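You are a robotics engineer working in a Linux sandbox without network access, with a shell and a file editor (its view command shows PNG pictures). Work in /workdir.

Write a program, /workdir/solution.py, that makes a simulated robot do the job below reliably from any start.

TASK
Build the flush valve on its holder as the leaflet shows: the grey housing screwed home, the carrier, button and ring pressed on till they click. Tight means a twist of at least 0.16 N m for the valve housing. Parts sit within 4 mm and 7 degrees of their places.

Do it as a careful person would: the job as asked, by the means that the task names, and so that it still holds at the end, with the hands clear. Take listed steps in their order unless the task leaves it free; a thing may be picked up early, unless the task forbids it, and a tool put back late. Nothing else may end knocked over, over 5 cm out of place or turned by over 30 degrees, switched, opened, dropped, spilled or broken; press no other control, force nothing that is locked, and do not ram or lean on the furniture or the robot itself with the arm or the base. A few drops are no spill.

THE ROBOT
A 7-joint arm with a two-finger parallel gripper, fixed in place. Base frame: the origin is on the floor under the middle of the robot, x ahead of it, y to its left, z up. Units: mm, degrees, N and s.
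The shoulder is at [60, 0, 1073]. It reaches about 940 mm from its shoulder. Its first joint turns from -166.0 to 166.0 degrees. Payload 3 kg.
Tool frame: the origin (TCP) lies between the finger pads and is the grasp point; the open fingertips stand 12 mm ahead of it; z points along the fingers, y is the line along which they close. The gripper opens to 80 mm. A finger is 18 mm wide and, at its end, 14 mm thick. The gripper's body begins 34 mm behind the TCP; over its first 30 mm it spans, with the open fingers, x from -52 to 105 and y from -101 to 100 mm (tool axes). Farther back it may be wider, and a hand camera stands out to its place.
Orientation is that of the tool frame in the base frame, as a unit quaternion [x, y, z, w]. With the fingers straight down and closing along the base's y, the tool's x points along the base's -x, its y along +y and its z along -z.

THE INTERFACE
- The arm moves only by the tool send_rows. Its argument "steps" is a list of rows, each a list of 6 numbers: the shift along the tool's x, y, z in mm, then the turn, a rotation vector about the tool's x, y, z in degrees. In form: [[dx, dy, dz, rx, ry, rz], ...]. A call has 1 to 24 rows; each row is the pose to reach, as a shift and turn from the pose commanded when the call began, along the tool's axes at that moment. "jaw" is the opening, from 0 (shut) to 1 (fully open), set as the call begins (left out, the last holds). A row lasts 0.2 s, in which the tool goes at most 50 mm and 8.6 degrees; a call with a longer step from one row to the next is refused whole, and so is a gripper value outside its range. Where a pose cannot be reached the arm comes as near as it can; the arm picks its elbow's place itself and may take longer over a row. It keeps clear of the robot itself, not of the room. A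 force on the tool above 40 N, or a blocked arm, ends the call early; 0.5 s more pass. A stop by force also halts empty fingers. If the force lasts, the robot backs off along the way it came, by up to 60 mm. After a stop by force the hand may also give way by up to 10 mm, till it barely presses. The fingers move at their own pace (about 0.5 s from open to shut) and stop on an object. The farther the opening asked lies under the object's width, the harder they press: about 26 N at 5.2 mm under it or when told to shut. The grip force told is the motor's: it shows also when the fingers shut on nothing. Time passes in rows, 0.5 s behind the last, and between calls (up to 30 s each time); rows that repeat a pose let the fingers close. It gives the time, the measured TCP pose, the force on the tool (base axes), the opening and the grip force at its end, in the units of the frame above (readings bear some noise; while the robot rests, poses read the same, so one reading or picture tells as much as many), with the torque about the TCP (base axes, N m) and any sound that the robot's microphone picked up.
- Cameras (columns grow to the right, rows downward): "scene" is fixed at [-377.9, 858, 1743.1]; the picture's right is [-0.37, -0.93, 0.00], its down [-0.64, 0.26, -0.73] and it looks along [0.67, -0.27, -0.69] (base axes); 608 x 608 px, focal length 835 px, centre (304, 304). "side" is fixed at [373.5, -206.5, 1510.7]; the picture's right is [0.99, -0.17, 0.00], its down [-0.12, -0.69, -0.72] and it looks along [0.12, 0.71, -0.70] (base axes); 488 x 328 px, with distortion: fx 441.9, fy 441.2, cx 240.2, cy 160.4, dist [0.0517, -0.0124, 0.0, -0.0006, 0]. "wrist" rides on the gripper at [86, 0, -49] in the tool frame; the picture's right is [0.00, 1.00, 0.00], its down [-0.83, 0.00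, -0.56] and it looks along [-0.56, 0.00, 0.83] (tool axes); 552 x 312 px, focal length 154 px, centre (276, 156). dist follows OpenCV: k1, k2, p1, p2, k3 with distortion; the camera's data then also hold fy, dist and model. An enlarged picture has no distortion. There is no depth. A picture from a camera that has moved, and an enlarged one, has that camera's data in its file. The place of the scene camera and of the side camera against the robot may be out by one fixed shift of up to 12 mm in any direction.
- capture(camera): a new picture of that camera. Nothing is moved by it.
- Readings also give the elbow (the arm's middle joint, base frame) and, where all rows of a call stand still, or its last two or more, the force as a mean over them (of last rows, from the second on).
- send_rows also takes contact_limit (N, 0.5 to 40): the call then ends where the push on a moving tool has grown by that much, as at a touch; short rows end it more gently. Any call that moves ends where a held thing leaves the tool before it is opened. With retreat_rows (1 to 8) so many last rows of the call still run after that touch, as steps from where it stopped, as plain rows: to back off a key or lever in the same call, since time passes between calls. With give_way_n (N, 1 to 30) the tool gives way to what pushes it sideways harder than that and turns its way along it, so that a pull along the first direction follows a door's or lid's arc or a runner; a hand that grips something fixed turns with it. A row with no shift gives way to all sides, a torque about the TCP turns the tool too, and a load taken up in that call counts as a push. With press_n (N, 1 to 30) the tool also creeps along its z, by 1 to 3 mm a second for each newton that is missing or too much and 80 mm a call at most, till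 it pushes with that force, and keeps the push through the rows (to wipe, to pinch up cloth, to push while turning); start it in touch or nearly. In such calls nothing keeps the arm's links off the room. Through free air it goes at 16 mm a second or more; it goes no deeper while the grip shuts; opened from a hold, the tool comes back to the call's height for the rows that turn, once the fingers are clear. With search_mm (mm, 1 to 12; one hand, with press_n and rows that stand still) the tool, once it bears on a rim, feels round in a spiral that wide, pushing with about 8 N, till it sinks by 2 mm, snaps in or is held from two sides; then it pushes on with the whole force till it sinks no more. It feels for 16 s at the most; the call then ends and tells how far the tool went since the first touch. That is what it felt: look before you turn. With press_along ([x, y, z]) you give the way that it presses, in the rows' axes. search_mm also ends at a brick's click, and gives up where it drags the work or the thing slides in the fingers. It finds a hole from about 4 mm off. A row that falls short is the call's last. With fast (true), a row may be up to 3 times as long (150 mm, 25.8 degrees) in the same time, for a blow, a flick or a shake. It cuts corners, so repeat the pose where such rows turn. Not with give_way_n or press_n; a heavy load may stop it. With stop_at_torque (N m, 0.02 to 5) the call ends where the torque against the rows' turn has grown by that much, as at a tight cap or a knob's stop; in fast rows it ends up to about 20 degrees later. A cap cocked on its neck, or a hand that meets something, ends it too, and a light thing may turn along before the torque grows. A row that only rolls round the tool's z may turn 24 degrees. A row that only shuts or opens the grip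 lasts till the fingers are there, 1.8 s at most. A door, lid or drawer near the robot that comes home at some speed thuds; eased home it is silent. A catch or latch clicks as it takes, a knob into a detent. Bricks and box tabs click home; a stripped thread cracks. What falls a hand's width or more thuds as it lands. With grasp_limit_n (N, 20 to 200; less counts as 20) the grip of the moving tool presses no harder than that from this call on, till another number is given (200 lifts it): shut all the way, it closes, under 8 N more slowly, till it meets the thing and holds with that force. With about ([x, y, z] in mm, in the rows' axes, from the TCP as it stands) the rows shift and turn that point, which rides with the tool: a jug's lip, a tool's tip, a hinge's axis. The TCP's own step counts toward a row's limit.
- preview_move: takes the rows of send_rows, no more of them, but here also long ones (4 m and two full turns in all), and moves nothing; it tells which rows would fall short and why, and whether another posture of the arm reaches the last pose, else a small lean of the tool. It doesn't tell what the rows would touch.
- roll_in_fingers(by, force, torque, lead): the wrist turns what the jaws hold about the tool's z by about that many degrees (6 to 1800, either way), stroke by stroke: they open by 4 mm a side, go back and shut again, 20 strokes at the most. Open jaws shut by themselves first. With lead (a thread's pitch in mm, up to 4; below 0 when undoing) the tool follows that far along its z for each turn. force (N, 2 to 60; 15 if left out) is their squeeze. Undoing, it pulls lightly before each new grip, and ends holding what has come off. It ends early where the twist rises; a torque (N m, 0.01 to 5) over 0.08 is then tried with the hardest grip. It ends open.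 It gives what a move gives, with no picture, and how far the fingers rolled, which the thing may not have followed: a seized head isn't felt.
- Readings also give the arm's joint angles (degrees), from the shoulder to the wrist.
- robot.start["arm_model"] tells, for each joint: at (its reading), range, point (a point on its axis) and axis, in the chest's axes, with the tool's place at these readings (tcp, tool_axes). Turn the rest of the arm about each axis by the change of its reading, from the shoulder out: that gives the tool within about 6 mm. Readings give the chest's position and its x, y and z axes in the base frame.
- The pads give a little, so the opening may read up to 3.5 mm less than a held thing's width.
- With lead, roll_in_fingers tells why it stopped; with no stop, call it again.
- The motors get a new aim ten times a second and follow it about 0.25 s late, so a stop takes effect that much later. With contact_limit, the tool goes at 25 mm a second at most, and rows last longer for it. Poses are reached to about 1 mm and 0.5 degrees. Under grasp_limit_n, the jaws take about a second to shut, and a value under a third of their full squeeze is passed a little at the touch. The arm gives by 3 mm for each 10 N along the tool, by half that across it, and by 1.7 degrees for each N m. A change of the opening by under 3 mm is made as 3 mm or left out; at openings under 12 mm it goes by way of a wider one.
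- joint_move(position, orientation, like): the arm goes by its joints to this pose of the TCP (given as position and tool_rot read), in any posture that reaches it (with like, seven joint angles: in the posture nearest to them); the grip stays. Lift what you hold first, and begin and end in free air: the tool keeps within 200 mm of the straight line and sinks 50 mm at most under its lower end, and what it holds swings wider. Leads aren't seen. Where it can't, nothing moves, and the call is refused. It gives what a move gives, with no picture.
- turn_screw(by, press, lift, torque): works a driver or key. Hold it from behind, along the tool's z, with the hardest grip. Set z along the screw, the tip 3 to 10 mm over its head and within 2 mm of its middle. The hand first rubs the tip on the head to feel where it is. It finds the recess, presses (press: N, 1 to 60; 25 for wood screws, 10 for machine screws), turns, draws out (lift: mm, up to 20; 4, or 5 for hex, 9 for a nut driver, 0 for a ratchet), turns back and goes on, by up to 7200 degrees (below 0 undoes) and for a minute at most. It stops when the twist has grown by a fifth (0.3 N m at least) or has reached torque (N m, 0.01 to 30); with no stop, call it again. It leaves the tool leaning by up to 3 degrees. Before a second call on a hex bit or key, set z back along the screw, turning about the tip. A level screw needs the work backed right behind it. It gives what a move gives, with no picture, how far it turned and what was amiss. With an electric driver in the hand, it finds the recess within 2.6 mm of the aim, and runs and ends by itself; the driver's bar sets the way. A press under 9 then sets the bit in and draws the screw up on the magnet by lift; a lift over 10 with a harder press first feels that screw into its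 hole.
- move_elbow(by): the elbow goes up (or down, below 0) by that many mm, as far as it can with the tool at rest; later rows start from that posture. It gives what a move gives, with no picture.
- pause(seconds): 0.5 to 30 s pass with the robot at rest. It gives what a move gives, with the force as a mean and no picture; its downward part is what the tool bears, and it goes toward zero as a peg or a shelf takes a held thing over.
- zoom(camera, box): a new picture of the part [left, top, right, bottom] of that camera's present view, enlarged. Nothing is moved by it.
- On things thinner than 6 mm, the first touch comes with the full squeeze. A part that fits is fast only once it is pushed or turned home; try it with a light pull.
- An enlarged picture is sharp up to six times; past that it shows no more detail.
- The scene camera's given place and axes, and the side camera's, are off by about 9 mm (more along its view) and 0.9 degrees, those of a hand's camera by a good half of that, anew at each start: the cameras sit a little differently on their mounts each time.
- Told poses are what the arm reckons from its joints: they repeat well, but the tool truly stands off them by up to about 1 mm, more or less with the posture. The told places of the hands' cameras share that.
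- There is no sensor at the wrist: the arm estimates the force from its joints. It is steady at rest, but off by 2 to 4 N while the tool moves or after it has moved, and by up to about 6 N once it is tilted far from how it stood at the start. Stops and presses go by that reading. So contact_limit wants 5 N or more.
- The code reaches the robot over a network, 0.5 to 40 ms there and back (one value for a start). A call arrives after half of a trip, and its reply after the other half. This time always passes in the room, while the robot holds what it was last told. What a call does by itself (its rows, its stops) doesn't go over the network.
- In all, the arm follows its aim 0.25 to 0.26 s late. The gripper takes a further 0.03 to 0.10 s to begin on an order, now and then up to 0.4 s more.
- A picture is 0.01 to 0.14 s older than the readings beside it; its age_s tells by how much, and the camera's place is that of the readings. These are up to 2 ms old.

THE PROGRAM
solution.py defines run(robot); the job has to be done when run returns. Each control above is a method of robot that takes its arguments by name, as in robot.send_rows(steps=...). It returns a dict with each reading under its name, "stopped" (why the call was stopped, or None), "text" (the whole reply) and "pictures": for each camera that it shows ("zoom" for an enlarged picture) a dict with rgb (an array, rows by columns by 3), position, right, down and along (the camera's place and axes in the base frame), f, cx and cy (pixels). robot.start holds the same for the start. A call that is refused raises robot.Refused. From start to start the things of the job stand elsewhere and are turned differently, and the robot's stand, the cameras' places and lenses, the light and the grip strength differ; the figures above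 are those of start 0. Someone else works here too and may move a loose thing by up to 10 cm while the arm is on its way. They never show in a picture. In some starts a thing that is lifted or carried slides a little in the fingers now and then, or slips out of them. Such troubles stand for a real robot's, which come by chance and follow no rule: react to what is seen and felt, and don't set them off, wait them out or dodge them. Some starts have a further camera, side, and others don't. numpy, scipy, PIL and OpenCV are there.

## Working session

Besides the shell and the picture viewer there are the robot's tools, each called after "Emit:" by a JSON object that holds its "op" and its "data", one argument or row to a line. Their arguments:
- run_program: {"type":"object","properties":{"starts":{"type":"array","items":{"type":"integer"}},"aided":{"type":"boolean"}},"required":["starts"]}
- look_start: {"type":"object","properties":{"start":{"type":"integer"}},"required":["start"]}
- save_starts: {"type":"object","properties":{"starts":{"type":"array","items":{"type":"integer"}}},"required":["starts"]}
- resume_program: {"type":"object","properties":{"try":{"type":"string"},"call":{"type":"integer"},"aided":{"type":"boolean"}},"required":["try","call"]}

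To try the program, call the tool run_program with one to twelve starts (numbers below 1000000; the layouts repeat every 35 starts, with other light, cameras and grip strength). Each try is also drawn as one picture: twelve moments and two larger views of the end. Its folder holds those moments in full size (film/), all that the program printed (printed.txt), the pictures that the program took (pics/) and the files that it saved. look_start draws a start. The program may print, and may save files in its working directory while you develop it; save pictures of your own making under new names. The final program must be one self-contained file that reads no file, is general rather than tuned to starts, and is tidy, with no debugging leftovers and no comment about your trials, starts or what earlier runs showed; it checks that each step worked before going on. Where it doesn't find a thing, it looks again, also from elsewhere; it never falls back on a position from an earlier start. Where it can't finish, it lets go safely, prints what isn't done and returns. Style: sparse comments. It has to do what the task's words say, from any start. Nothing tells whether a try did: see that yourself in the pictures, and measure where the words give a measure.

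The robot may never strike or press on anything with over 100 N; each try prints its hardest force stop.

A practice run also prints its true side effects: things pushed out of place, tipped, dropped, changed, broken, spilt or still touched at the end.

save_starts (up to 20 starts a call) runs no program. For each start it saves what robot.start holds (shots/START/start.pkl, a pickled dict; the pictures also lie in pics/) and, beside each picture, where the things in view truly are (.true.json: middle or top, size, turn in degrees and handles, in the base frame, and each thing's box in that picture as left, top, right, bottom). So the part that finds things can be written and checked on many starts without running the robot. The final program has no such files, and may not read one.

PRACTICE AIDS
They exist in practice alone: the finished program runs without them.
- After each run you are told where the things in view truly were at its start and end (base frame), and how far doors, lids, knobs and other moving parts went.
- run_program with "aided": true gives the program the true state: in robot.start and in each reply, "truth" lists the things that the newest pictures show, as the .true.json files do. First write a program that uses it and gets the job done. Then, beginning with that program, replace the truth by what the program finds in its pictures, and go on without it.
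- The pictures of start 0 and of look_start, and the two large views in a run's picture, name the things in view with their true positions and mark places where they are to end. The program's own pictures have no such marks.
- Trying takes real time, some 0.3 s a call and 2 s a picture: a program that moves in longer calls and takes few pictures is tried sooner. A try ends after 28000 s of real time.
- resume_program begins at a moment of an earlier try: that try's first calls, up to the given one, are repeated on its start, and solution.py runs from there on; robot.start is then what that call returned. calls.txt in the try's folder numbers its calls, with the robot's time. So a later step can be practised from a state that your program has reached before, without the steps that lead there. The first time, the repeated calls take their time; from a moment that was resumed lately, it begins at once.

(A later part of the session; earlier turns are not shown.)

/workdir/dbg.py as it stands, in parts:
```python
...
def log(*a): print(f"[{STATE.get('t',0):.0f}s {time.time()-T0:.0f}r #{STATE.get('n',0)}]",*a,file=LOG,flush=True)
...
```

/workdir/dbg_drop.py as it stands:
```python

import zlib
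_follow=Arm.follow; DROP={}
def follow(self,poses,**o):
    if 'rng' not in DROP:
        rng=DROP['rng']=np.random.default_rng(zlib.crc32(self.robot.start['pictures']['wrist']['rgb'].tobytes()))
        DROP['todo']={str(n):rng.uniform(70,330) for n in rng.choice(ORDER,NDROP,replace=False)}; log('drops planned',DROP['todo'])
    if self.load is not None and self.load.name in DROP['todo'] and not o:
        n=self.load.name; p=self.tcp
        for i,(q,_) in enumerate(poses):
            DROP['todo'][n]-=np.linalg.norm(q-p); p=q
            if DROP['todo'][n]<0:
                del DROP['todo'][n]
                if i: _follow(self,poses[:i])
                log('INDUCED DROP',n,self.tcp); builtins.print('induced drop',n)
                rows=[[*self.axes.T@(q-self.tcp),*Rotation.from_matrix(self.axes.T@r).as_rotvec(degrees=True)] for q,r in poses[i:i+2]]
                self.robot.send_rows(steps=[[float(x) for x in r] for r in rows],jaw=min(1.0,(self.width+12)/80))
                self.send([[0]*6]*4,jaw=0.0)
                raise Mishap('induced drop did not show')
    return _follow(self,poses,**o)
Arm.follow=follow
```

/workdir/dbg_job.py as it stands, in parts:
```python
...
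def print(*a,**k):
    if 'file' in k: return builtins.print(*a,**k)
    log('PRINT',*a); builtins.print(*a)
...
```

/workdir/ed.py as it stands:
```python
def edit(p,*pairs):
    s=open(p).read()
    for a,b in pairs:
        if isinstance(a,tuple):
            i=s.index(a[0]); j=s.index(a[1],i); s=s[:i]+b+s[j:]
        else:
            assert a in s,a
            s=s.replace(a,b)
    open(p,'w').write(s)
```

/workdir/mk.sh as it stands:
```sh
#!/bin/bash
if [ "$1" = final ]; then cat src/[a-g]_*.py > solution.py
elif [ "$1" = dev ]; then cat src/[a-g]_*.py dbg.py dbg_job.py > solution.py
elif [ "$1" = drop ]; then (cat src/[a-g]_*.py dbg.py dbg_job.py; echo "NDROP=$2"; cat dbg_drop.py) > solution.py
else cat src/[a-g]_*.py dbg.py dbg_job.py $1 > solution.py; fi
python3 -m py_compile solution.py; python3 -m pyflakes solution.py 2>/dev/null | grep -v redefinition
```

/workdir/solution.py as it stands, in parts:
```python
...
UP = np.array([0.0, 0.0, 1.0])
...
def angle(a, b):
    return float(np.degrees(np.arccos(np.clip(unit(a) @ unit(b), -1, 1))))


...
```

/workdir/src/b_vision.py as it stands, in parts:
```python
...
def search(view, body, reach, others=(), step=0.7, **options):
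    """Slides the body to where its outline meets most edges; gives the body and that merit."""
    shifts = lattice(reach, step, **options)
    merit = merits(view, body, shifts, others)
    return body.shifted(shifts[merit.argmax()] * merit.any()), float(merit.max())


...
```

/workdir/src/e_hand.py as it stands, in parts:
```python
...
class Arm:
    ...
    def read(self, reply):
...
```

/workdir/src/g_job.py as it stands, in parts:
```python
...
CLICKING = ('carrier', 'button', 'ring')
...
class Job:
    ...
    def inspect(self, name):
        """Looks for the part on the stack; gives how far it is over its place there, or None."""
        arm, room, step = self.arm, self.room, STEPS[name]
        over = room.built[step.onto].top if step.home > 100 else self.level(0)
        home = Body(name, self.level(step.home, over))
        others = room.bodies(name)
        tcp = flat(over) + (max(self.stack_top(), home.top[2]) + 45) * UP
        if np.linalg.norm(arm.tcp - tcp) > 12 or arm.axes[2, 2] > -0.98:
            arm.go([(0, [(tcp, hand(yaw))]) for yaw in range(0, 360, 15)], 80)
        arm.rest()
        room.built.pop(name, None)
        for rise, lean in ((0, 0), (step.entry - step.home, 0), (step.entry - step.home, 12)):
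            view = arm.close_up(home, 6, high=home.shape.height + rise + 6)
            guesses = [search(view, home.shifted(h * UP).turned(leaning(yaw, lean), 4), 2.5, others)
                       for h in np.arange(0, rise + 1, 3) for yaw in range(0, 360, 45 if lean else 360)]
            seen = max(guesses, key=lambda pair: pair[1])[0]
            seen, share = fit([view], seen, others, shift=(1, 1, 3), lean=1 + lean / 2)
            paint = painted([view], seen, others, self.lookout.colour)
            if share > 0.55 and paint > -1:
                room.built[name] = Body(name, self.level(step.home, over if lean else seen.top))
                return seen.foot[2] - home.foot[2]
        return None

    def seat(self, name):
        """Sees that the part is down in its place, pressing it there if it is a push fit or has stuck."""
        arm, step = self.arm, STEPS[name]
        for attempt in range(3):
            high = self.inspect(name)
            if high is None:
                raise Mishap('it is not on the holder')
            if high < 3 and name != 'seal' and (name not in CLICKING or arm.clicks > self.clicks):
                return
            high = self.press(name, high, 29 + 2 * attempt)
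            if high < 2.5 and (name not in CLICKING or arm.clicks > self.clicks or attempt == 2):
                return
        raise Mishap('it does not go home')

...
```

```bash
cd /workdir; python3 - <<'E'
import glob,re,collections
D=collections.defaultdict(list)
for f in sorted(glob.glob('runs/046*/log.txt')):
    for l in open(f):
        m=re.search(r'PAINT (\w+) (\w+) share (\S+) paint (\S+)',l)
        if m: D[m[2],m[1]].append((float(m[3]),float(m[4])))
for n in ['seal','pipe','blue','housing','green','carrier','button','ring']:
    for k in ('pos','neg'): print(n,k,' '.join('%.2f/%.2f'%x for x in sorted(D[n,k],reverse=k=='neg')))
E
grep -B3 -A3 'passed its limit' runs/046_start188/log.txt | python3 -c "
import sys
for l in sys.stdin: print(l[:200] if len(l)<400 else l[:60]+' ... '+l[-260:],end='' if len(l)<200 else '\n')"
```

```text
seal pos 0.88/0.98 0.95/0.98 0.96/0.98 0.98/0.98 0.98/0.98 0.98/0.98 0.99/0.98 1.00/0.98
seal neg 0.84/0.05 0.82/0.05 0.73/0.05 0.73/0.05 0.73/0.05 0.69/0.05 0.63/0.05 0.62/0.05 0.51/0.05 0.49/0.05 0.48/0.05 0.47/0.05 0.47/0.05 0.47/0.05 0.47/0.05 0.46/0.05 0.45/0.05 0.45/0.05 0.44/0.05 0.40/0.05 0.39/0.05 0.37/0.05
pipe pos 0.97/0.52 0.99/0.38 0.99/0.45 0.99/0.51 0.99/0.92 0.99/0.97 0.99/0.99 1.00/0.98
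pipe neg 0.52/0.07 0.51/0.08 0.50/0.10 0.50/0.07 0.49/0.06 0.49/0.04 0.48/0.06 0.45/0.04 0.44/0.06 0.40/0.06 0.38/0.01 0.37/0.04 0.36/0.01 0.35/0.01 0.34/0.09 0.34/0.09 0.34/0.05 0.33/0.08 0.31/0.06 0.31/0.01 0.30/0.06 0.28/0.06 0.25/0.07 0.19/0.06
blue pos 0.96/0.79 0.97/0.88 0.97/0.89 0.97/0.91 0.97/0.97 0.99/0.77 0.99/0.96 0.99/0.98
blue neg 0.68/0.04 0.68/0.04 0.65/0.03 0.63/0.03 0.63/0.03 0.56/0.03 0.56/0.03 0.55/0.03 0.54/0.04 0.51/0.03 0.50/0.03 0.47/0.03 0.46/0.03
housing pos 
housing neg 0.79/0.31 0.75/0.32 0.67/0.48 0.61/0.46 0.61/0.45 0.61/0.27 0.55/0.48 0.52/0.22 0.49/0.44 0.47/0.18 0.44/0.17 0.43/0.30 0.42/0.40 0.42/0.20 0.39/0.32 0.39/0.20 0.35/0.27 0.34/0.23 0.33/0.19 0.29/0.36 0.29/0.25 0.25/0.26 0.25/0.23 0.20/0.23
green pos 0.92/0.96 0.98/0.98 0.98/0.98 0.99/0.98 1.00/0.98 1.00/0.98 1.00/0.98 1.00/0.98
green neg 0.57/0.04 0.57/0.03 0.56/0.04 0.55/0.04 0.55/0.04 0.54/0.04 0.54/0.04 0.50/0.04 0.49/0.03 0.46/0.04 0.45/0.04 0.45/0.03 0.44/0.03 0.38/0.04 0.35/0.04 0.34/0.04 0.34/0.04 0.27/0.04 0.24/0.04 0.24/0.03 0.23/0.04 0.23/0.04 0.20/0.03 0.13/0.03
carrier pos 0.92/0.98 0.94/0.98 0.94/0.98 0.96/0.98 0.96/0.98 0.98/0.98 0.99/0.80 0.99/0.98
carrier neg 0.54/0.05 0.44/0.04 0.40/0.14 0.40/0.04 0.37/0.13 0.35/0.14 0.33/0.04 0.32/0.04 0.31/0.08 0.30/0.13 0.30/0.10 0.30/0.09 0.29/0.12 0.27/0.11 0.27/0.10 0.26/0.14 0.26/0.14 0.26/0.07 0.25/0.14 0.23/0.14 0.23/0.14 0.21/0.14 0.20/0.14 0.20/0.13
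button pos 0.92/0.97 0.93/0.97 0.97/0.97 0.97/0.97 0.97/0.97 0.98/0.97 0.98/0.97 0.99/0.97
button neg 0.80/0.08 0.64/0.08 0.61/0.08 0.53/0.08 0.52/0.08 0.51/0.08 0.50/0.08 0.35/0.08 0.30/0.08 0.29/0.08 0.24/0.08 0.24/0.08 0.23/0.08 0.23/0.08 0.21/0.08 0.20/0.08 0.20/0.08 0.17/0.08 0.15/0.08
ring pos 0.95/0.98 0.95/0.98 0.95/0.98 0.95/0.98 0.95/0.98 0.97/0.98 0.98/0.98 0.98/0.98
ring neg 0.56/0.03 0.55/0.04 0.49/0.04 0.47/0.03 0.46/0.04 0.45/0.03 0.44/0.03 0.43/0.03 0.37/0.04 0.34/0.03 0.33/0.04 0.32/0.03 0.31/0.04 0.30/0.04 0.29/0.05 0.27/0.03 0.26/0.04 0.25/0.03 0.24/0.03 0.21/0.03 0.20/0.03 0.18/0.03
[236s 199r #217] lower 829.6:0 827.8:1 826.6:-0 825.5:2 823. ... .8:19 810.2:21 808.8:20 807.2:20 806.0:20 804.1:20 802.9:20 801.1:21 799.6:21 799.0:22 797.0:21 795.7:20 794.0:20 792.2:20 790.9:20 788.5:19 787.6:19 786.4:19 784.3:19 783.4:18 781.8:20 781.1:22 781.0:25 781.0:28 781.0:10 drift [0.5 0.2] F [-1.79 -2.64 10.46]

[242s 203r #222] PAINT pos seal share 1.0 paint 0.98 z 782.3 lean 0
[242s 203r #222] inspect seal 1.221503090203555 1.0 [ 0.38  0.35 24.  ]
[266s 221r #240]    ! send_rows [333.7, 544.0, 801.9] [63.5, 34.2, -0.1, 113.2, 0.1, 33.0, 48.1] stopped in row 3: the force on the tool passed its limit at 40 N (the readings are from after the stop)
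[267s 222r #241] lower 794.4:1 793.0:-0 791.1:2 791.1:3 790.8:7 790.7:10 790.7:12 790.6:17 790.4:19 789.9:22 796.1:-1 drift [0.1 0.6] F [-1.89 -0.02 -0.94]
[269s 223r #242] press ('seal', np.float64(1.221503090203555), 29) 0.82 0
[273s 225r #246] PAINT neg pipe share 0.4 paint 0.06 z 790.0 lean 1
```

```bash
cd /workdir; python3 - <<'E'
from ed import edit
edit('src/g_job.py',
("            paint = painted([view], seen, others, self.lookout.colour)\n            if share > 0.55 and paint > -1:\n",
 "            if share ** 2 * np.sqrt(painted([view], seen, others, self.lookout.colour)) > 0.38:\n"),
("            if high < 3 and name != 'seal'","            if abs(high) < 3 and name != 'seal'"),
("            if high < 2.5 and (name not in CLICKING","            if -3 < high < 2.5 and (name not in CLICKING"))
E
cat > probe_pos.py <<'E'

_painted=painted
def painted(views,body,*a):
    r=_painted(views,body,*a)
    if sys._getframe(1).f_code.co_name=='inspect': log('PAINT',STATE.get('neg','pos'),body.name,'share',STATE['share'],'paint %.2f'%r,'z %.1f'%body.foot[2],'lean %.0f'%angle(body.axis,UP))
    return r
_screw=Job.screw
def screw(self):
    keep_=self.room.built['housing']; self.inspect('housing'); self.room.built['housing']=keep_
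    _screw(self)
Job.screw=screw
E
(echo NDROP=2; cat dbg_drop.py probe_pos.py) > probe_x.py; ./mk.sh probe_x.py; tail -3 solution.py
```

```text
    keep_=self.room.built['housing']; self.inspect('housing'); self.room.built['housing']=keep_
    _screw(self)
Job.screw=screw
```

Emit:
{"op": "run_program", "data": {
  "starts": [191,192,193,194,195,196,199,200],
  "aided": true
}}

```text
start 191: the program ran to its end; ended at 1163 s after 947 calls; force stops 0; side effects: none; picture: runs/047_start191/film.png
truly, at the start (base frame, mm): valve seal middle [466.0, 402.0, 744.0], turned 112.0 degrees; overflow pipe middle [370.0, 707.0, 815.0], turned 51.0 degrees; large float middle [251.0, 814.0, 760.0], turned 154.0 degrees; small float middle [652.0, 265.0, 753.0], turned -25.0 degrees; valve housing middle [543.0, 587.0, 769.0], turned -69.0 degrees; button carrier middle [253.0, 606.0, 757.0], turned 64.0 degrees; half flush button middle [271.0, 469.0, 749.0], turned 28.0 degrees; full flush ring middle [349.0, 335.0, 746.0], turned -83.0 degrees
truly, at the end (base frame, mm): valve seal middle [368.0, 510.0, 786.0], turned 113.0 degrees; overflow pipe middle [368.0, 509.0, 865.0], turned 60.0 degrees; large float middle [368.0, 509.0, 814.0], turned 111.0 degrees; small float middle [368.0, 509.0, 883.0], turned 11.0 degrees; valve housing middle [368.0, 509.0, 820.0], turned -118.0 degrees; button carrier middle [368.0, 509.0, 941.0], turned 37.0 degrees; half flush button middle [368.0, 509.0, 956.0], turned -64.0 degrees; full flush ring middle [368.0, 509.0, 954.0], turned -74.0 degrees
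induced drop blue
large float: the large float slipped out of the fingers
induced drop ring
ring: the ring slipped out of the fingers
The flush valve is built.

start 192: the program ran to its end; ended at 1104 s after 895 calls; force stops 0; side effects: none; picture: runs/047_start192/film.png
truly, at the start (base frame, mm): valve seal middle [355.0, 252.0, 744.0], turned 22.0 degrees; overflow pipe middle [357.0, 568.0, 815.0], turned 38.0 degrees; large float middle [156.0, 585.0, 760.0], turned 45.0 degrees; small float middle [394.0, 623.0, 753.0], turned -118.0 degrees; valve housing middle [502.0, 499.0, 769.0], turned -158.0 degrees; button carrier middle [246.0, 538.0, 757.0], turned 88.0 degrees; half flush button middle [536.0, 324.0, 749.0], turned -58.0 degrees; full flush ring middle [653.0, 243.0, 746.0], turned 120.0 degrees
truly, at the end (base frame, mm): valve seal middle [368.0, 439.0, 786.0], turned 58.0 degrees; overflow pipe middle [367.0, 439.0, 865.0], turned 6.0 degrees; large float middle [367.0, 438.0, 814.0], turned 0.0 degrees; small float middle [368.0, 439.0, 883.0], turned -171.0 degrees; valve housing middle [368.0, 438.0, 820.0], turned -141.0 degrees; button carrier middle [367.0, 439.0, 941.0], turned 63.0 degrees; half flush button middle [367.0, 439.0, 956.0], turned -84.0 degrees; full flush ring middle [367.0, 439.0, 954.0], turned 128.0 degrees
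induced drop green
small float: the small float slipped out of the fingers
induced drop button
button: the button slipped out of the fingers
The flush valve is built.

start 193: the program ran to its end; ended at 207 s after 133 calls; force stops 0; side effects: none; picture: runs/047_start193/film.png
truly, at the start (base frame, mm): valve seal middle [795.0, 470.0, 744.0], turned -125.0 degrees; overflow pipe middle [581.0, 450.0, 815.0], turned -153.0 degrees; large float middle [543.0, 318.0, 760.0], turned -60.0 degrees; small float middle [562.0, 173.0, 753.0], turned -131.0 degrees; valve housing middle [736.0, 27.0, 769.0], turned -25.0 degrees; button carrier middle [689.0, 390.0, 757.0], turned -148.0 degrees; half flush button middle [558.0, 34.0, 749.0], turned 51.0 degrees; full flush ring middle [723.0, -139.0, 746.0], turned -50.0 degrees
truly, at the end (base frame, mm): valve seal middle [871.0, 529.0, 744.0], turned -133.0 degrees; overflow pipe middle [581.0, 450.0, 815.0], turned -153.0 degrees; large float middle [543.0, 318.0, 760.0], turned -60.0 degrees; small float middle [562.0, 173.0, 753.0], turned -131.0 degrees; valve housing middle [736.0, 27.0, 769.0], turned -25.0 degrees; button carrier middle [689.0, 390.0, 757.0], turned -148.0 degrees; half flush button middle [558.0, 34.0, 749.0], turned 51.0 degrees; full flush ring middle [723.0, -139.0, 746.0], turned -50.0 degrees
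seal: it is not where it was
seal: it is out of reach
seal: it is out of reach
seal: it is out of reach
seal: it is out of reach
seal: it is out of reach
seal: it is out of reach
seal: it is out of reach
seal: it is out of reach
the seal could not be fitted. Not done: seal, overflow pipe, large float, housing, small float, carrier, button, ring

start 194: the program ran to its end; ended at 701 s after 675 calls; force stops 0; side effects: fv cage on the floor; picture: runs/047_start194/film.png
truly, at the start (base frame, mm): valve seal middle [204.0, 655.0, 744.0], turned -11.0 degrees; overflow pipe middle [-6.0, 746.0, 815.0], turned -175.0 degrees; large float middle [198.0, 414.0, 760.0], turned 144.0 degrees; small float middle [367.0, 261.0, 753.0], turned -89.0 degrees; valve housing middle [480.0, 175.0, 769.0], turned 57.0 degrees; button carrier middle [179.0, 517.0, 757.0], turned -133.0 degrees; half flush button middle [458.0, 419.0, 749.0], turned 67.0 degrees; full flush ring middle [538.0, 294.0, 746.0], turned 158.0 degrees
truly, at the end (base frame, mm): valve seal middle [333.0, 474.0, 786.0], turned -27.0 degrees; overflow pipe middle [332.0, 474.0, 865.0], turned 135.0 degrees; large float middle [333.0, 474.0, 814.0], turned 133.0 degrees; small float middle [360.0, 267.0, 753.0], turned -89.0 degrees; valve housing middle [254.0, -405.0, 30.0], turned 35.0 degrees; button carrier middle [179.0, 517.0, 757.0], turned -133.0 degrees; half flush button middle [649.0, 126.0, 749.0], turned 31.0 degrees; full flush ring middle [538.0, 294.0, 746.0], turned 158.0 degrees
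induced drop seal
seal: the seal slipped out of the fingers
large float: the large float is not where it was
induced drop housing
housing: the housing slipped out of the fingers
the housing is nowhere to be seen. Not done: housing, small float, carrier, button, ring

start 195: the program ran to its end; ended at 1149 s after 949 calls; force stops 0; side effects: none; picture: runs/047_start195/film.png
truly, at the start (base frame, mm): valve seal middle [410.0, 301.0, 744.0], turned -48.0 degrees; overflow pipe middle [553.0, 509.0, 815.0], turned 138.0 degrees; large float middle [235.0, 436.0, 760.0], turned -103.0 degrees; small float middle [357.0, 473.0, 753.0], turned 65.0 degrees; valve housing middle [545.0, 232.0, 769.0], turned -40.0 degrees; button carrier middle [306.0, 596.0, 757.0], turned -111.0 degrees; half flush button middle [638.0, 401.0, 749.0], turned 11.0 degrees; full flush ring middle [627.0, 294.0, 746.0], turned 170.0 degrees
truly, at the end (base frame, mm): valve seal middle [474.0, 403.0, 786.0], turned -59.0 degrees; overflow pipe middle [474.0, 403.0, 865.0], turned 137.0 degrees; large float middle [473.0, 403.0, 814.0], turned -111.0 degrees; small float middle [474.0, 403.0, 883.0], turned 67.0 degrees; valve housing middle [474.0, 403.0, 820.0], turned -121.0 degrees; button carrier middle [474.0, 403.0, 941.0], turned -158.0 degrees; half flush button middle [474.0, 403.0, 956.0], turned 32.0 degrees; full flush ring middle [474.0, 403.0, 954.0], turned -157.0 degrees
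induced drop housing
housing: the housing slipped out of the fingers
induced drop ring
ring: the ring slipped out of the fingers
The flush valve is built.

start 196: the program ran to its end; ended at 1129 s after 948 calls; force stops 2, the hardest at 40 N; side effects: none; picture: runs/047_start196/film.png
truly, at the start (base frame, mm): valve seal middle [340.0, 537.0, 744.0], turned 118.0 degrees; overflow pipe middle [313.0, 618.0, 815.0], turned -119.0 degrees; large float middle [186.0, 613.0, 760.0], turned -100.0 degrees; small float middle [508.0, 349.0, 753.0], turned 121.0 degrees; valve housing middle [445.0, 646.0, 769.0], turned -156.0 degrees; button carrier middle [570.0, 556.0, 757.0], turned 147.0 degrees; half flush button middle [433.0, 289.0, 749.0], turned 148.0 degrees; full flush ring middle [673.0, 392.0, 746.0], turned -150.0 degrees
truly, at the end (base frame, mm): valve seal middle [474.0, 474.0, 786.0], turned 117.0 degrees; overflow pipe middle [474.0, 474.0, 865.0], turned -128.0 degrees; large float middle [474.0, 474.0, 814.0], turned -109.0 degrees; small float middle [474.0, 474.0, 883.0], turned 76.0 degrees; valve housing middle [474.0, 474.0, 820.0], turned -120.0 degrees; button carrier middle [474.0, 474.0, 941.0], turned 133.0 degrees; half flush button middle [474.0, 474.0, 956.0], turned 125.0 degrees; full flush ring middle [474.0, 474.0, 954.0], turned -153.0 degrees
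large float: the large float is not where it was
induced drop green
small float: the small float slipped out of the fingers
induced drop button
button: the button slipped out of the fingers
The flush valve is built.

start 199: the program ran to its end; ended at 1185 s after 997 calls; force stops 0; side effects: none; picture: runs/047_start199/film.png
truly, at the start (base frame, mm): valve seal middle [402.0, 321.0, 744.0], turned 59.0 degrees; overflow pipe middle [461.0, 661.0, 815.0], turned 143.0 degrees; large float middle [307.0, 417.0, 760.0], turned -89.0 degrees; small float middle [555.0, 498.0, 753.0], turned 5.0 degrees; valve housing middle [645.0, 280.0, 769.0], turned -177.0 degrees; button carrier middle [213.0, 538.0, 757.0], turned 84.0 degrees; half flush button middle [583.0, 407.0, 749.0], turned 160.0 degrees; full flush ring middle [479.0, 253.0, 746.0], turned 80.0 degrees
truly, at the end (base frame, mm): valve seal middle [474.0, 404.0, 786.0], turned 77.0 degrees; overflow pipe middle [474.0, 403.0, 865.0], turned 114.0 degrees; large float middle [474.0, 403.0, 814.0], turned -89.0 degrees; small float middle [474.0, 403.0, 883.0], turned -15.0 degrees; valve housing middle [474.0, 403.0, 820.0], turned -150.0 degrees; button carrier middle [474.0, 403.0, 941.0], turned 38.0 degrees; half flush button middle [474.0, 403.0, 956.0], turned 142.0 degrees; full flush ring middle [474.0, 403.0, 954.0], turned 77.0 degrees
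induced drop button
button: the button slipped out of the fingers
induced drop seal
seal: the seal slipped out of the fingers
The flush valve is built.

start 200: the program ran to its end; ended at 1335 s after 1072 calls; force stops 0; side effects: none; picture: runs/047_start200/film.png
truly, at the start (base frame, mm): valve seal middle [219.0, 797.0, 744.0], turned -48.0 degrees; overflow pipe middle [302.0, 738.0, 815.0], turned 48.0 degrees; large float middle [174.0, 693.0, 760.0], turned 160.0 degrees; small float middle [254.0, 528.0, 753.0], turned -75.0 degrees; valve housing middle [556.0, 453.0, 769.0], turned 133.0 degrees; button carrier middle [409.0, 702.0, 757.0], turned -66.0 degrees; half flush button middle [494.0, 348.0, 749.0], turned 57.0 degrees; full flush ring middle [524.0, 634.0, 746.0], turned 101.0 degrees
truly, at the end (base frame, mm): valve seal middle [403.0, 545.0, 786.0], turned -107.0 degrees; overflow pipe middle [403.0, 545.0, 865.0], turned 21.0 degrees; large float middle [403.0, 544.0, 814.0], turned 123.0 degrees; small float middle [403.0, 545.0, 883.0], turned -115.0 degrees; valve housing middle [403.0, 544.0, 820.0], turned 90.0 degrees; button carrier middle [403.0, 545.0, 941.0], turned -83.0 degrees; half flush button middle [403.0, 545.0, 956.0], turned 156.0 degrees; full flush ring middle [403.0, 545.0, 954.0], turned 80.0 degrees
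induced drop ring
ring: the ring slipped out of the fingers
induced drop button
button: the button slipped out of the fingers
The flush valve is built.
```

```bash
cd /workdir; grep -h 'PAINT pos housing' runs/047*/log.txt | cut -d']' -f2; grep -h 'PAINT pos pipe' runs/047*/log.txt | cut -d']' -f2;  grep -B1 -A2 'passed its limit' runs/047_start196/log.txt | python3 -c "
import sys
for l in sys.stdin: print(l[:200].rstrip() if len(l)<400 else l[:60]+' ... '+l[-260:].rstrip())"
python3 - <<'E'
import glob,re,ast,numpy as np
runs=0;moves=[];slips=0;sruns=0
for f in sorted(glob.glob('runs/0[2-4]*/log.txt')):
    if int(f[5:8])<26: continue
    t=open(f).read(); m=re.search(r"\] explore mount .*(\{.*\})",t)
    if not m: continue
    runs+=1; pos=ast.literal_eval(m[1]); L=t.splitlines(); order=[]
    n=t.count('slipped out')-t.count('INDUCED DROP'); slips+=n; sruns+=n>0
    for i,l in enumerate(L):
        g=re.search(r'\] grasp (\w+)',l)
        if g: order.append(g[1])
        if 'PRINT' in l and 'not where it was' in l:
            for k in L[i:i+12]:
                g=re.search(r'locate (\w+) .* True .*?array\(\[(.*?)\]',k)
                if g:
                    p=np.array(eval(g[2]))[:2]; o=np.array(pos.get(g[1],[np.nan]*2)); d=p-o; u=(o-(60,0))/np.linalg.norm(o-(60,0))
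                    moves.append((f[5:-8],g[1],len(order),g[1] in order,round(np.linalg.norm(o-(60,0))),round(np.linalg.norm(d)),round(d@u))); break
print(runs,'runs',slips,'slips in',sruns,len(moves),'moves')
for m in moves: print(m)
E
```

```text
 PAINT pos housing share 0.96 paint 0.85 z 776.3 lean 0
 PAINT pos housing share 0.98 paint 0.82 z 776.0 lean 0
 PAINT pos housing share 0.32 paint 0.20 z 771.8 lean 0
 PAINT pos housing share 0.42 paint 0.21 z 771.2 lean 0
 PAINT pos housing share 0.49 paint 0.39 z 784.8 lean 11
 PAINT pos housing share 0.52 paint 0.25 z 771.4 lean 1
 PAINT pos housing share 0.5 paint 0.33 z 769.8 lean 0
 PAINT pos housing share 0.54 paint 0.38 z 770.6 lean 12
 PAINT pos housing share 0.96 paint 0.82 z 775.3 lean 0
 PAINT pos housing share 0.93 paint 0.84 z 776.0 lean 1
 PAINT pos housing share 0.96 paint 0.82 z 776.4 lean 0
 PAINT pos housing share 0.96 paint 0.85 z 774.9 lean 0
 PAINT pos pipe share 1.0 paint 0.99 z 789.8 lean 0
 PAINT pos pipe share 1.0 paint 0.98 z 789.6 lean 1
 PAINT pos pipe share 1.0 paint 0.98 z 791.1 lean 0
 PAINT pos pipe share 0.99 paint 0.99 z 789.6 lean 1
 PAINT pos pipe share 1.0 paint 0.99 z 790.0 lean 0
 PAINT pos pipe share 1.0 paint 0.99 z 790.4 lean 0
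 PAINT pos pipe share 0.99 paint 0.34 z 788.5 lean 1
[881s 625r #731] sight carrier [650.99 244.84 756.9 ] moved [0.3 0.1 0. ] 0.7
[885s 628r #736]    ! send_rows [650.6, 244.9, 777.0] [26.3, 41.2, -3.8, 104.9, 4.1, 34.5, -17.8] stopped in row 2: the force on the tool passed its limit at 40 N (the readings are from after the stop
[886s 629r #737]    ! pause [650.7, 244.9, 777.3] [26.3, 41.2, -3.8, 104.9, 4.1, 34.5, -17.8] the force on the tool passed its limit at 40 N (the readings are from after the stop); the commanded pose
[889s 631r #740] check_load carrier [-0.47  0.1  37.12] [  0.74   0.01 -57.3 ] 0.96 w 8.6
[889s 631r #740] grasp carrier direct True w 8.6 ff 40.5 tilt 1 [ 26.4  36.4  -4.  106.2   3.6  38.  -17.5]
73 runs 33 slips in 21 23 moves
('029_start49', 'carrier', 5, False, 708, 57, 30)
('030_start72', 'blue', 3, False, 691, 93, -90)
('030_start79', 'button', 0, False, 655, 92, -49)
('030_start85', 'ring', 0, False, 803, 87, 74)
('031_start73', 'ring', 9, False, 728, 95, -95)
('031_start74', 'housing', 5, False, 439, 67, 51)
('031_start81', 'carrier', 0, False, 727, 55, 27)
('032_start109', 'button', 8, False, 450, 73, -61)
('032_start110', 'blue', 4, False, 686, 67, -55)
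('040_start112', 'green', 0, False, 663, 93, 82)
('040_start128', 'green', 1, True, 602, 58, 52)
('042_start141', 'housing', 0, False, 775, 56, 16)
('042_start143', 'seal', 2, False, 764, 52, -46)
('042_start144', 'carrier', 7, False, 709, 86, 54)
('045_start190', 'ring', 0, False, 804, 54, 45)
('045_start27', 'blue', 4, False, 519, 69, -35)
('046_start179', 'blue', 4, True, 843, 806, -644)
('046_start181', 'button', 9, True, 706, 247, -172)
('046_start184', 'blue', 3, False, 681, 94, 3)
('046_start186', 'carrier', 0, False, 728, 87, -39)
('047_start193', 'seal', 0, False, 874, 94, 94)
('047_start194', 'blue', 4, False, 437, 74, -22)
('047_start196', 'blue', 3, False, 626, 93, -3)
```

```bash
cd /workdir; ./mk.sh final; cp solution.py final_v3.py; rm -rf src_047; cp -r src src_047; wc -l solution.py; awk 'length>125{print FILENAME": "FNR": "length}' solution.py; grep -c 'pickle\|truth\|open(' solution.py; diff final_v2.py final_v3.py; ls runs | sed 's/.*start//' | sort -n | uniq | tr '\n' ' '
```

```text
1821 solution.py
0
648a649,656
> def painted(views, body, others, table_colour):
>     """How far the body has its colour where the views show its paint."""
>     paint, hiding = body.placed(body.shape.paint), [body] * (body.name in CHROME) + others
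>     shown = [lookup(colours(view, table_colour)[body.shape.colour], view.project(paint))[view.shows(paint, hiding)]
>              for view in views]
>     return np.mean(np.r_[0.7, np.concatenate(shown) / 255])
> 
> 
668c676
<     marks, poses = [colours(view, table_colour)[shape.colour] for view in views], []
---
>     poses = []
678,680d685
<         paint = body.placed(shape.paint)
<         shown = [lookup(mark, view.project(paint))[view.shows(paint, [body] * (name in CHROME) + others)]
<                  for mark, view in zip(marks, views)]
682,683c687,688
<         painted = np.mean(np.r_[0.7, np.concatenate(shown) / 255])
<         score = share ** 2 * (3 + painted) / 4 if name in CHROME else share * np.sqrt(painted)
---
>         paint = painted(views, body, others, table_colour)
>         score = share ** 2 * (3 + paint) / 4 if name in CHROME else share * np.sqrt(paint)
1303a1309
> PLUMB_REACH = 750   # from the first joint's axis, with the fingers straight down
1400a1407
>         self.stood = {name: [np.zeros(3)] for name in ORDER}
1564c1571,1573
<         """Places on the table within easy reach, clear of things, of the ways to them and of the stack's far side."""
---
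>         """Places on the table within plumb reach, clear of things, of the ways to them and of the stack's far side.
> 
>         Places where the load has stood already count for less."""
1570,1571c1579,1580
<         space, lane, stack = (cKDTree(points[:, :2]).query(spots[:, :2])[0]
<                               for points in (room.cloud(), np.vstack(lanes), lanes[0]))
---
>         space, lane, stack, fresh = (cKDTree(np.vstack(points)[:, :2]).query(spots[:, :2])[0]
>                                      for points in (room.cloud(), lanes, lanes[0], self.stood[self.arm.load.name]))
1573c1582
<         merit = (np.minimum(space, 120) + np.minimum(lane, 110) / 2 + np.minimum(stack, 190) / 2
---
>         merit = (np.minimum(space, 120) + np.minimum(lane, 110) / 2 + np.minimum(stack, 190) / 2 + np.minimum(fresh, 90)
1575c1584,1585
<         return spots[peaks(np.where(space > 55, merit, -999), spots, 60, 6)]
---
>         usable = (space > 55) & (radius < PLUMB_REACH)
>         return spots[usable][peaks(merit[usable], spots[usable], 60, 6)]
1583a1594
>         self.stood[load.name].append(spot)
1707c1718
<             if share > 0.55:
---
>             if share ** 2 * np.sqrt(painted([view], seen, others, self.lookout.colour)) > 0.38:
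1719c1730
<             if high < 3 and name != 'seal' and (name not in CLICKING or arm.clicks > self.clicks):
---
>             if abs(high) < 3 and name != 'seal' and (name not in CLICKING or arm.clicks > self.clicks):
1722c1733
<             if high < 2.5 and (name not in CLICKING or arm.clicks > self.clicks or attempt == 2):
---
>             if -3 < high < 2.5 and (name not in CLICKING or arm.clicks > self.clicks or attempt == 2):
0 1 2 3 4 5 6 7 8 9 10 11 12 13 14 15 16 17 18 19 20 21 22 23 24 25 26 27 28 29 30 35 36 37 38 43 45 47 49 62 63 70 71 72 73 74 75 76 77 78 79 80 81 83 85 88 89 107 109 110 112 117 118 120 121 122 124 125 126 127 128 129 130 140 141 142 143 144 145 176 178 179 181 183 184 186 187 188 189 190 191 192 193 194 195 196 199 200 
```

Emit:
{"op": "run_program", "data": {
  "starts": [31,32,33,34,300,301,302,303]
}}

```text
start 31: the program ran to its end; ended at 381 s after 310 calls; force stops 0; side effects: none; picture: runs/048_start31/film.png
truly, at the start (base frame, mm): valve seal middle [369.0, 804.0, 744.0], turned -34.0 degrees; overflow pipe middle [304.0, 653.0, 815.0], turned -31.0 degrees; large float middle [98.0, 726.0, 760.0], turned 53.0 degrees; small float middle [733.0, 296.0, 753.0], turned 42.0 degrees; valve housing middle [527.0, 418.0, 769.0], turned 29.0 degrees; button carrier middle [457.0, 627.0, 757.0], turned -124.0 degrees; half flush button middle [434.0, 219.0, 749.0], turned 87.0 degrees; full flush ring middle [233.0, 444.0, 746.0], turned 88.0 degrees; flush valve leaflet middle [654.0, 697.0, 873.0], turned -40.0 degrees
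truly, at the end (base frame, mm): valve seal middle [409.0, 875.0, 744.0], turned -42.0 degrees; overflow pipe middle [680.0, 410.0, 815.0], turned -70.0 degrees; large float middle [98.0, 726.0, 760.0], turned 53.0 degrees; small float middle [733.0, 296.0, 753.0], turned 42.0 degrees; valve housing middle [527.0, 418.0, 769.0], turned 29.0 degrees; button carrier middle [677.0, 154.0, 757.0], turned 162.0 degrees; half flush button middle [434.0, 219.0, 749.0], turned 87.0 degrees; full flush ring middle [233.0, 444.0, 746.0], turned 88.0 degrees
seal: it is not where it was
seal: it is out of reach
seal: it is out of reach
seal: it is out of reach
seal: it is out of reach
seal: it is out of reach
seal: it is out of reach
seal: it is out of reach
seal: it is out of reach
the seal could not be fitted. Not done: seal, overflow pipe, large float, housing, small float, carrier, button, ring

start 32: the program ran to its end; ended at 971 s after 831 calls; force stops 0; side effects: none; picture: runs/048_start32/film.png
truly, at the start (base frame, mm): valve seal middle [206.0, 607.0, 744.0], turned 157.0 degrees; overflow pipe middle [462.0, 460.0, 815.0], turned 161.0 degrees; large float middle [265.0, 714.0, 760.0], turned -54.0 degrees; small float middle [542.0, 293.0, 753.0], turned 178.0 degrees; valve housing middle [322.0, 403.0, 769.0], turned 35.0 degrees; button carrier middle [92.0, 743.0, 757.0], turned -163.0 degrees; half flush button middle [497.0, 388.0, 749.0], turned -79.0 degrees; full flush ring middle [634.0, 409.0, 746.0], turned -10.0 degrees
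truly, at the end (base frame, mm): valve seal middle [332.0, 545.0, 786.0], turned 154.0 degrees; overflow pipe middle [332.0, 545.0, 865.0], turned -172.0 degrees; large float middle [332.0, 545.0, 814.0], turned -55.0 degrees; small float middle [332.0, 545.0, 883.0], turned -170.0 degrees; valve housing middle [332.0, 544.0, 820.0], turned 98.0 degrees; button carrier middle [332.0, 545.0, 941.0], turned -166.0 degrees; half flush button middle [332.0, 545.0, 956.0], turned -31.0 degrees; full flush ring middle [332.0, 545.0, 954.0], turned 0.0 degrees
large float: the large float is not where it was
carrier: the carrier slipped out of the fingers
The flush valve is built.

start 33: the program ran to its end; ended at 992 s after 834 calls; force stops 0; side effects: none; picture: runs/048_start33/film.png
truly, at the start (base frame, mm): valve seal middle [248.0, 574.0, 744.0], turned 25.0 degrees; overflow pipe middle [474.0, 690.0, 815.0], turned -135.0 degrees; large float middle [304.0, 444.0, 760.0], turned -144.0 degrees; small float middle [551.0, 578.0, 753.0], turned 167.0 degrees; valve housing middle [384.0, 660.0, 769.0], turned -90.0 degrees; button carrier middle [193.0, 694.0, 757.0], turned -63.0 degrees; half flush button middle [401.0, 390.0, 749.0], turned 46.0 degrees; full flush ring middle [618.0, 471.0, 746.0], turned -170.0 degrees
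truly, at the end (base frame, mm): valve seal middle [403.0, 545.0, 786.0], turned -2.0 degrees; overflow pipe middle [403.0, 545.0, 865.0], turned -164.0 degrees; large float middle [403.0, 545.0, 814.0], turned -112.0 degrees; small float middle [403.0, 544.0, 883.0], turned 167.0 degrees; valve housing middle [403.0, 544.0, 820.0], turned -120.0 degrees; button carrier middle [403.0, 545.0, 941.0], turned -113.0 degrees; half flush button middle [403.0, 545.0, 956.0], turned 73.0 degrees; full flush ring middle [403.0, 545.0, 954.0], turned 180.0 degrees
The flush valve is built.

start 34: the program ran to its end; ended at 1025 s after 842 calls; force stops 0; side effects: none; picture: runs/048_start34/film.png
truly, at the start (base frame, mm): valve seal middle [592.0, 449.0, 744.0], turned 169.0 degrees; overflow pipe middle [289.0, 707.0, 815.0], turned -148.0 degrees; large float middle [323.0, 409.0, 760.0], turned 75.0 degrees; small float middle [276.0, 546.0, 753.0], turned 176.0 degrees; valve housing middle [687.0, 347.0, 769.0], turned -106.0 degrees; button carrier middle [197.0, 601.0, 757.0], turned 21.0 degrees; half flush button middle [507.0, 259.0, 749.0], turned -124.0 degrees; full flush ring middle [551.0, 563.0, 746.0], turned 45.0 degrees
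truly, at the end (base frame, mm): valve seal middle [474.0, 474.0, 786.0], turned -167.0 degrees; overflow pipe middle [473.0, 473.0, 865.0], turned 164.0 degrees; large float middle [473.0, 474.0, 814.0], turned 60.0 degrees; small float middle [474.0, 474.0, 883.0], turned -178.0 degrees; valve housing middle [474.0, 474.0, 820.0], turned 170.0 degrees; button carrier middle [473.0, 473.0, 941.0], turned -26.0 degrees; half flush button middle [473.0, 473.0, 956.0], turned -124.0 degrees; full flush ring middle [473.0, 473.0, 954.0], turned 85.0 degrees
ring: the ring slipped out of the fingers
The flush valve is built.

start 300: the program ran to its end; ended at 944 s after 801 calls; force stops 0; side effects: none; picture: runs/048_start300/film.png
truly, at the start (base frame, mm): valve seal middle [410.0, 301.0, 744.0], turned -48.0 degrees; overflow pipe middle [553.0, 509.0, 815.0], turned 138.0 degrees; large float middle [235.0, 436.0, 760.0], turned -103.0 degrees; small float middle [357.0, 473.0, 753.0], turned 65.0 degrees; valve housing middle [545.0, 232.0, 769.0], turned -40.0 degrees; button carrier middle [306.0, 596.0, 757.0], turned -111.0 degrees; half flush button middle [638.0, 401.0, 749.0], turned 11.0 degrees; full flush ring middle [627.0, 294.0, 746.0], turned 170.0 degrees
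truly, at the end (base frame, mm): valve seal middle [474.0, 403.0, 786.0], turned -73.0 degrees; overflow pipe middle [474.0, 403.0, 865.0], turned 140.0 degrees; large float middle [473.0, 404.0, 814.0], turned -97.0 degrees; small float middle [474.0, 404.0, 883.0], turned 68.0 degrees; valve housing middle [474.0, 403.0, 820.0], turned -158.0 degrees; button carrier middle [474.0, 403.0, 941.0], turned -162.0 degrees; half flush button middle [474.0, 403.0, 956.0], turned 4.0 degrees; full flush ring middle [474.0, 403.0, 954.0], turned 157.0 degrees
The flush valve is built.

start 301: the program ran to its end; ended at 920 s after 788 calls; force stops 0; side effects: none; picture: runs/048_start301/film.png
truly, at the start (base frame, mm): valve seal middle [340.0, 537.0, 744.0], turned 118.0 degrees; overflow pipe middle [313.0, 618.0, 815.0], turned -119.0 degrees; large float middle [186.0, 613.0, 760.0], turned -100.0 degrees; small float middle [508.0, 349.0, 753.0], turned 121.0 degrees; valve housing middle [445.0, 646.0, 769.0], turned -156.0 degrees; button carrier middle [570.0, 556.0, 757.0], turned 147.0 degrees; half flush button middle [433.0, 289.0, 749.0], turned 148.0 degrees; full flush ring middle [673.0, 392.0, 746.0], turned -150.0 degrees
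truly, at the end (base frame, mm): valve seal middle [474.0, 474.0, 786.0], turned 119.0 degrees; overflow pipe middle [474.0, 474.0, 865.0], turned -143.0 degrees; large float middle [474.0, 473.0, 814.0], turned -142.0 degrees; small float middle [474.0, 474.0, 883.0], turned 83.0 degrees; valve housing middle [474.0, 474.0, 820.0], turned -119.0 degrees; button carrier middle [474.0, 474.0, 941.0], turned 128.0 degrees; half flush button middle [474.0, 474.0, 956.0], turned 126.0 degrees; full flush ring middle [474.0, 474.0, 954.0], turned -123.0 degrees
The flush valve is built.

start 302: the program ran to its end; ended at 1033 s after 855 calls; force stops 0; side effects: none; picture: runs/048_start302/film.png
truly, at the start (base frame, mm): valve seal middle [241.0, 777.0, 744.0], turned -160.0 degrees; overflow pipe middle [227.0, 634.0, 815.0], turned 68.0 degrees; large float middle [279.0, 539.0, 760.0], turned -161.0 degrees; small float middle [472.0, 403.0, 753.0], turned 59.0 degrees; valve housing middle [615.0, 276.0, 769.0], turned 1.0 degrees; button carrier middle [315.0, 679.0, 757.0], turned -142.0 degrees; half flush button middle [698.0, 539.0, 749.0], turned -153.0 degrees; full flush ring middle [698.0, 375.0, 746.0], turned -112.0 degrees
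truly, at the end (base frame, mm): valve seal middle [510.0, 510.0, 786.0], turned -176.0 degrees; overflow pipe middle [509.0, 509.0, 865.0], turned 33.0 degrees; large float middle [510.0, 510.0, 814.0], turned -173.0 degrees; small float middle [509.0, 509.0, 883.0], turned 30.0 degrees; valve housing middle [509.0, 509.0, 820.0], turned 91.0 degrees; button carrier middle [509.0, 509.0, 941.0], turned 179.0 degrees; half flush button middle [509.0, 509.0, 956.0], turned 126.0 degrees; full flush ring middle [509.0, 509.0, 954.0], turned -76.0 degrees
ring: it is not where it was
The flush valve is built.

start 303: the program ran to its end; ended at 972 s after 809 calls; force stops 2, the hardest at 78 N; side effects: none; picture: runs/048_start303/film.png
truly, at the start (base frame, mm): valve seal middle [349.0, 381.0, 744.0], turned 122.0 degrees; overflow pipe middle [371.0, 168.0, 815.0], turned -134.0 degrees; large float middle [485.0, 494.0, 760.0], turned 123.0 degrees; small float middle [638.0, 167.0, 753.0], turned 71.0 degrees; valve housing middle [507.0, 94.0, 769.0], turned 32.0 degrees; button carrier middle [479.0, 347.0, 757.0], turned 113.0 degrees; half flush button middle [789.0, 199.0, 749.0], turned -7.0 degrees; full flush ring middle [621.0, 60.0, 746.0], turned -8.0 degrees
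truly, at the end (base frame, mm): valve seal middle [510.0, 226.0, 786.0], turned 86.0 degrees; overflow pipe middle [509.0, 226.0, 865.0], turned -146.0 degrees; large float middle [509.0, 225.0, 814.0], turned 72.0 degrees; small float middle [509.0, 226.0, 883.0], turned 9.0 degrees; valve housing middle [509.0, 226.0, 820.0], turned 171.0 degrees; button carrier middle [509.0, 226.0, 941.0], turned 106.0 degrees; half flush button middle [509.0, 226.0, 956.0], turned -19.0 degrees; full flush ring middle [509.0, 226.0, 954.0], turned 1.0 degrees
The flush valve is built.
```

```bash
cd /workdir; awk '{print $4,$5,$6,$7,$8,$9,$10,$11}' runs/048_start303/calls.txt | sort | uniq -c; grep -n -i 'stop\|force' runs/048_start303/calls.txt | head; cat runs/048_start303/printed.txt; ls runs/048_start303/pics | tail -5
```

```text
      8 capture       
     11 joint_move       
    107 pause       
    593 send_rows       
     90 zoom       
The flush valve is built.
823_zoom.png
828_zoom.json
828_zoom.png
861_zoom.json
861_zoom.png
```

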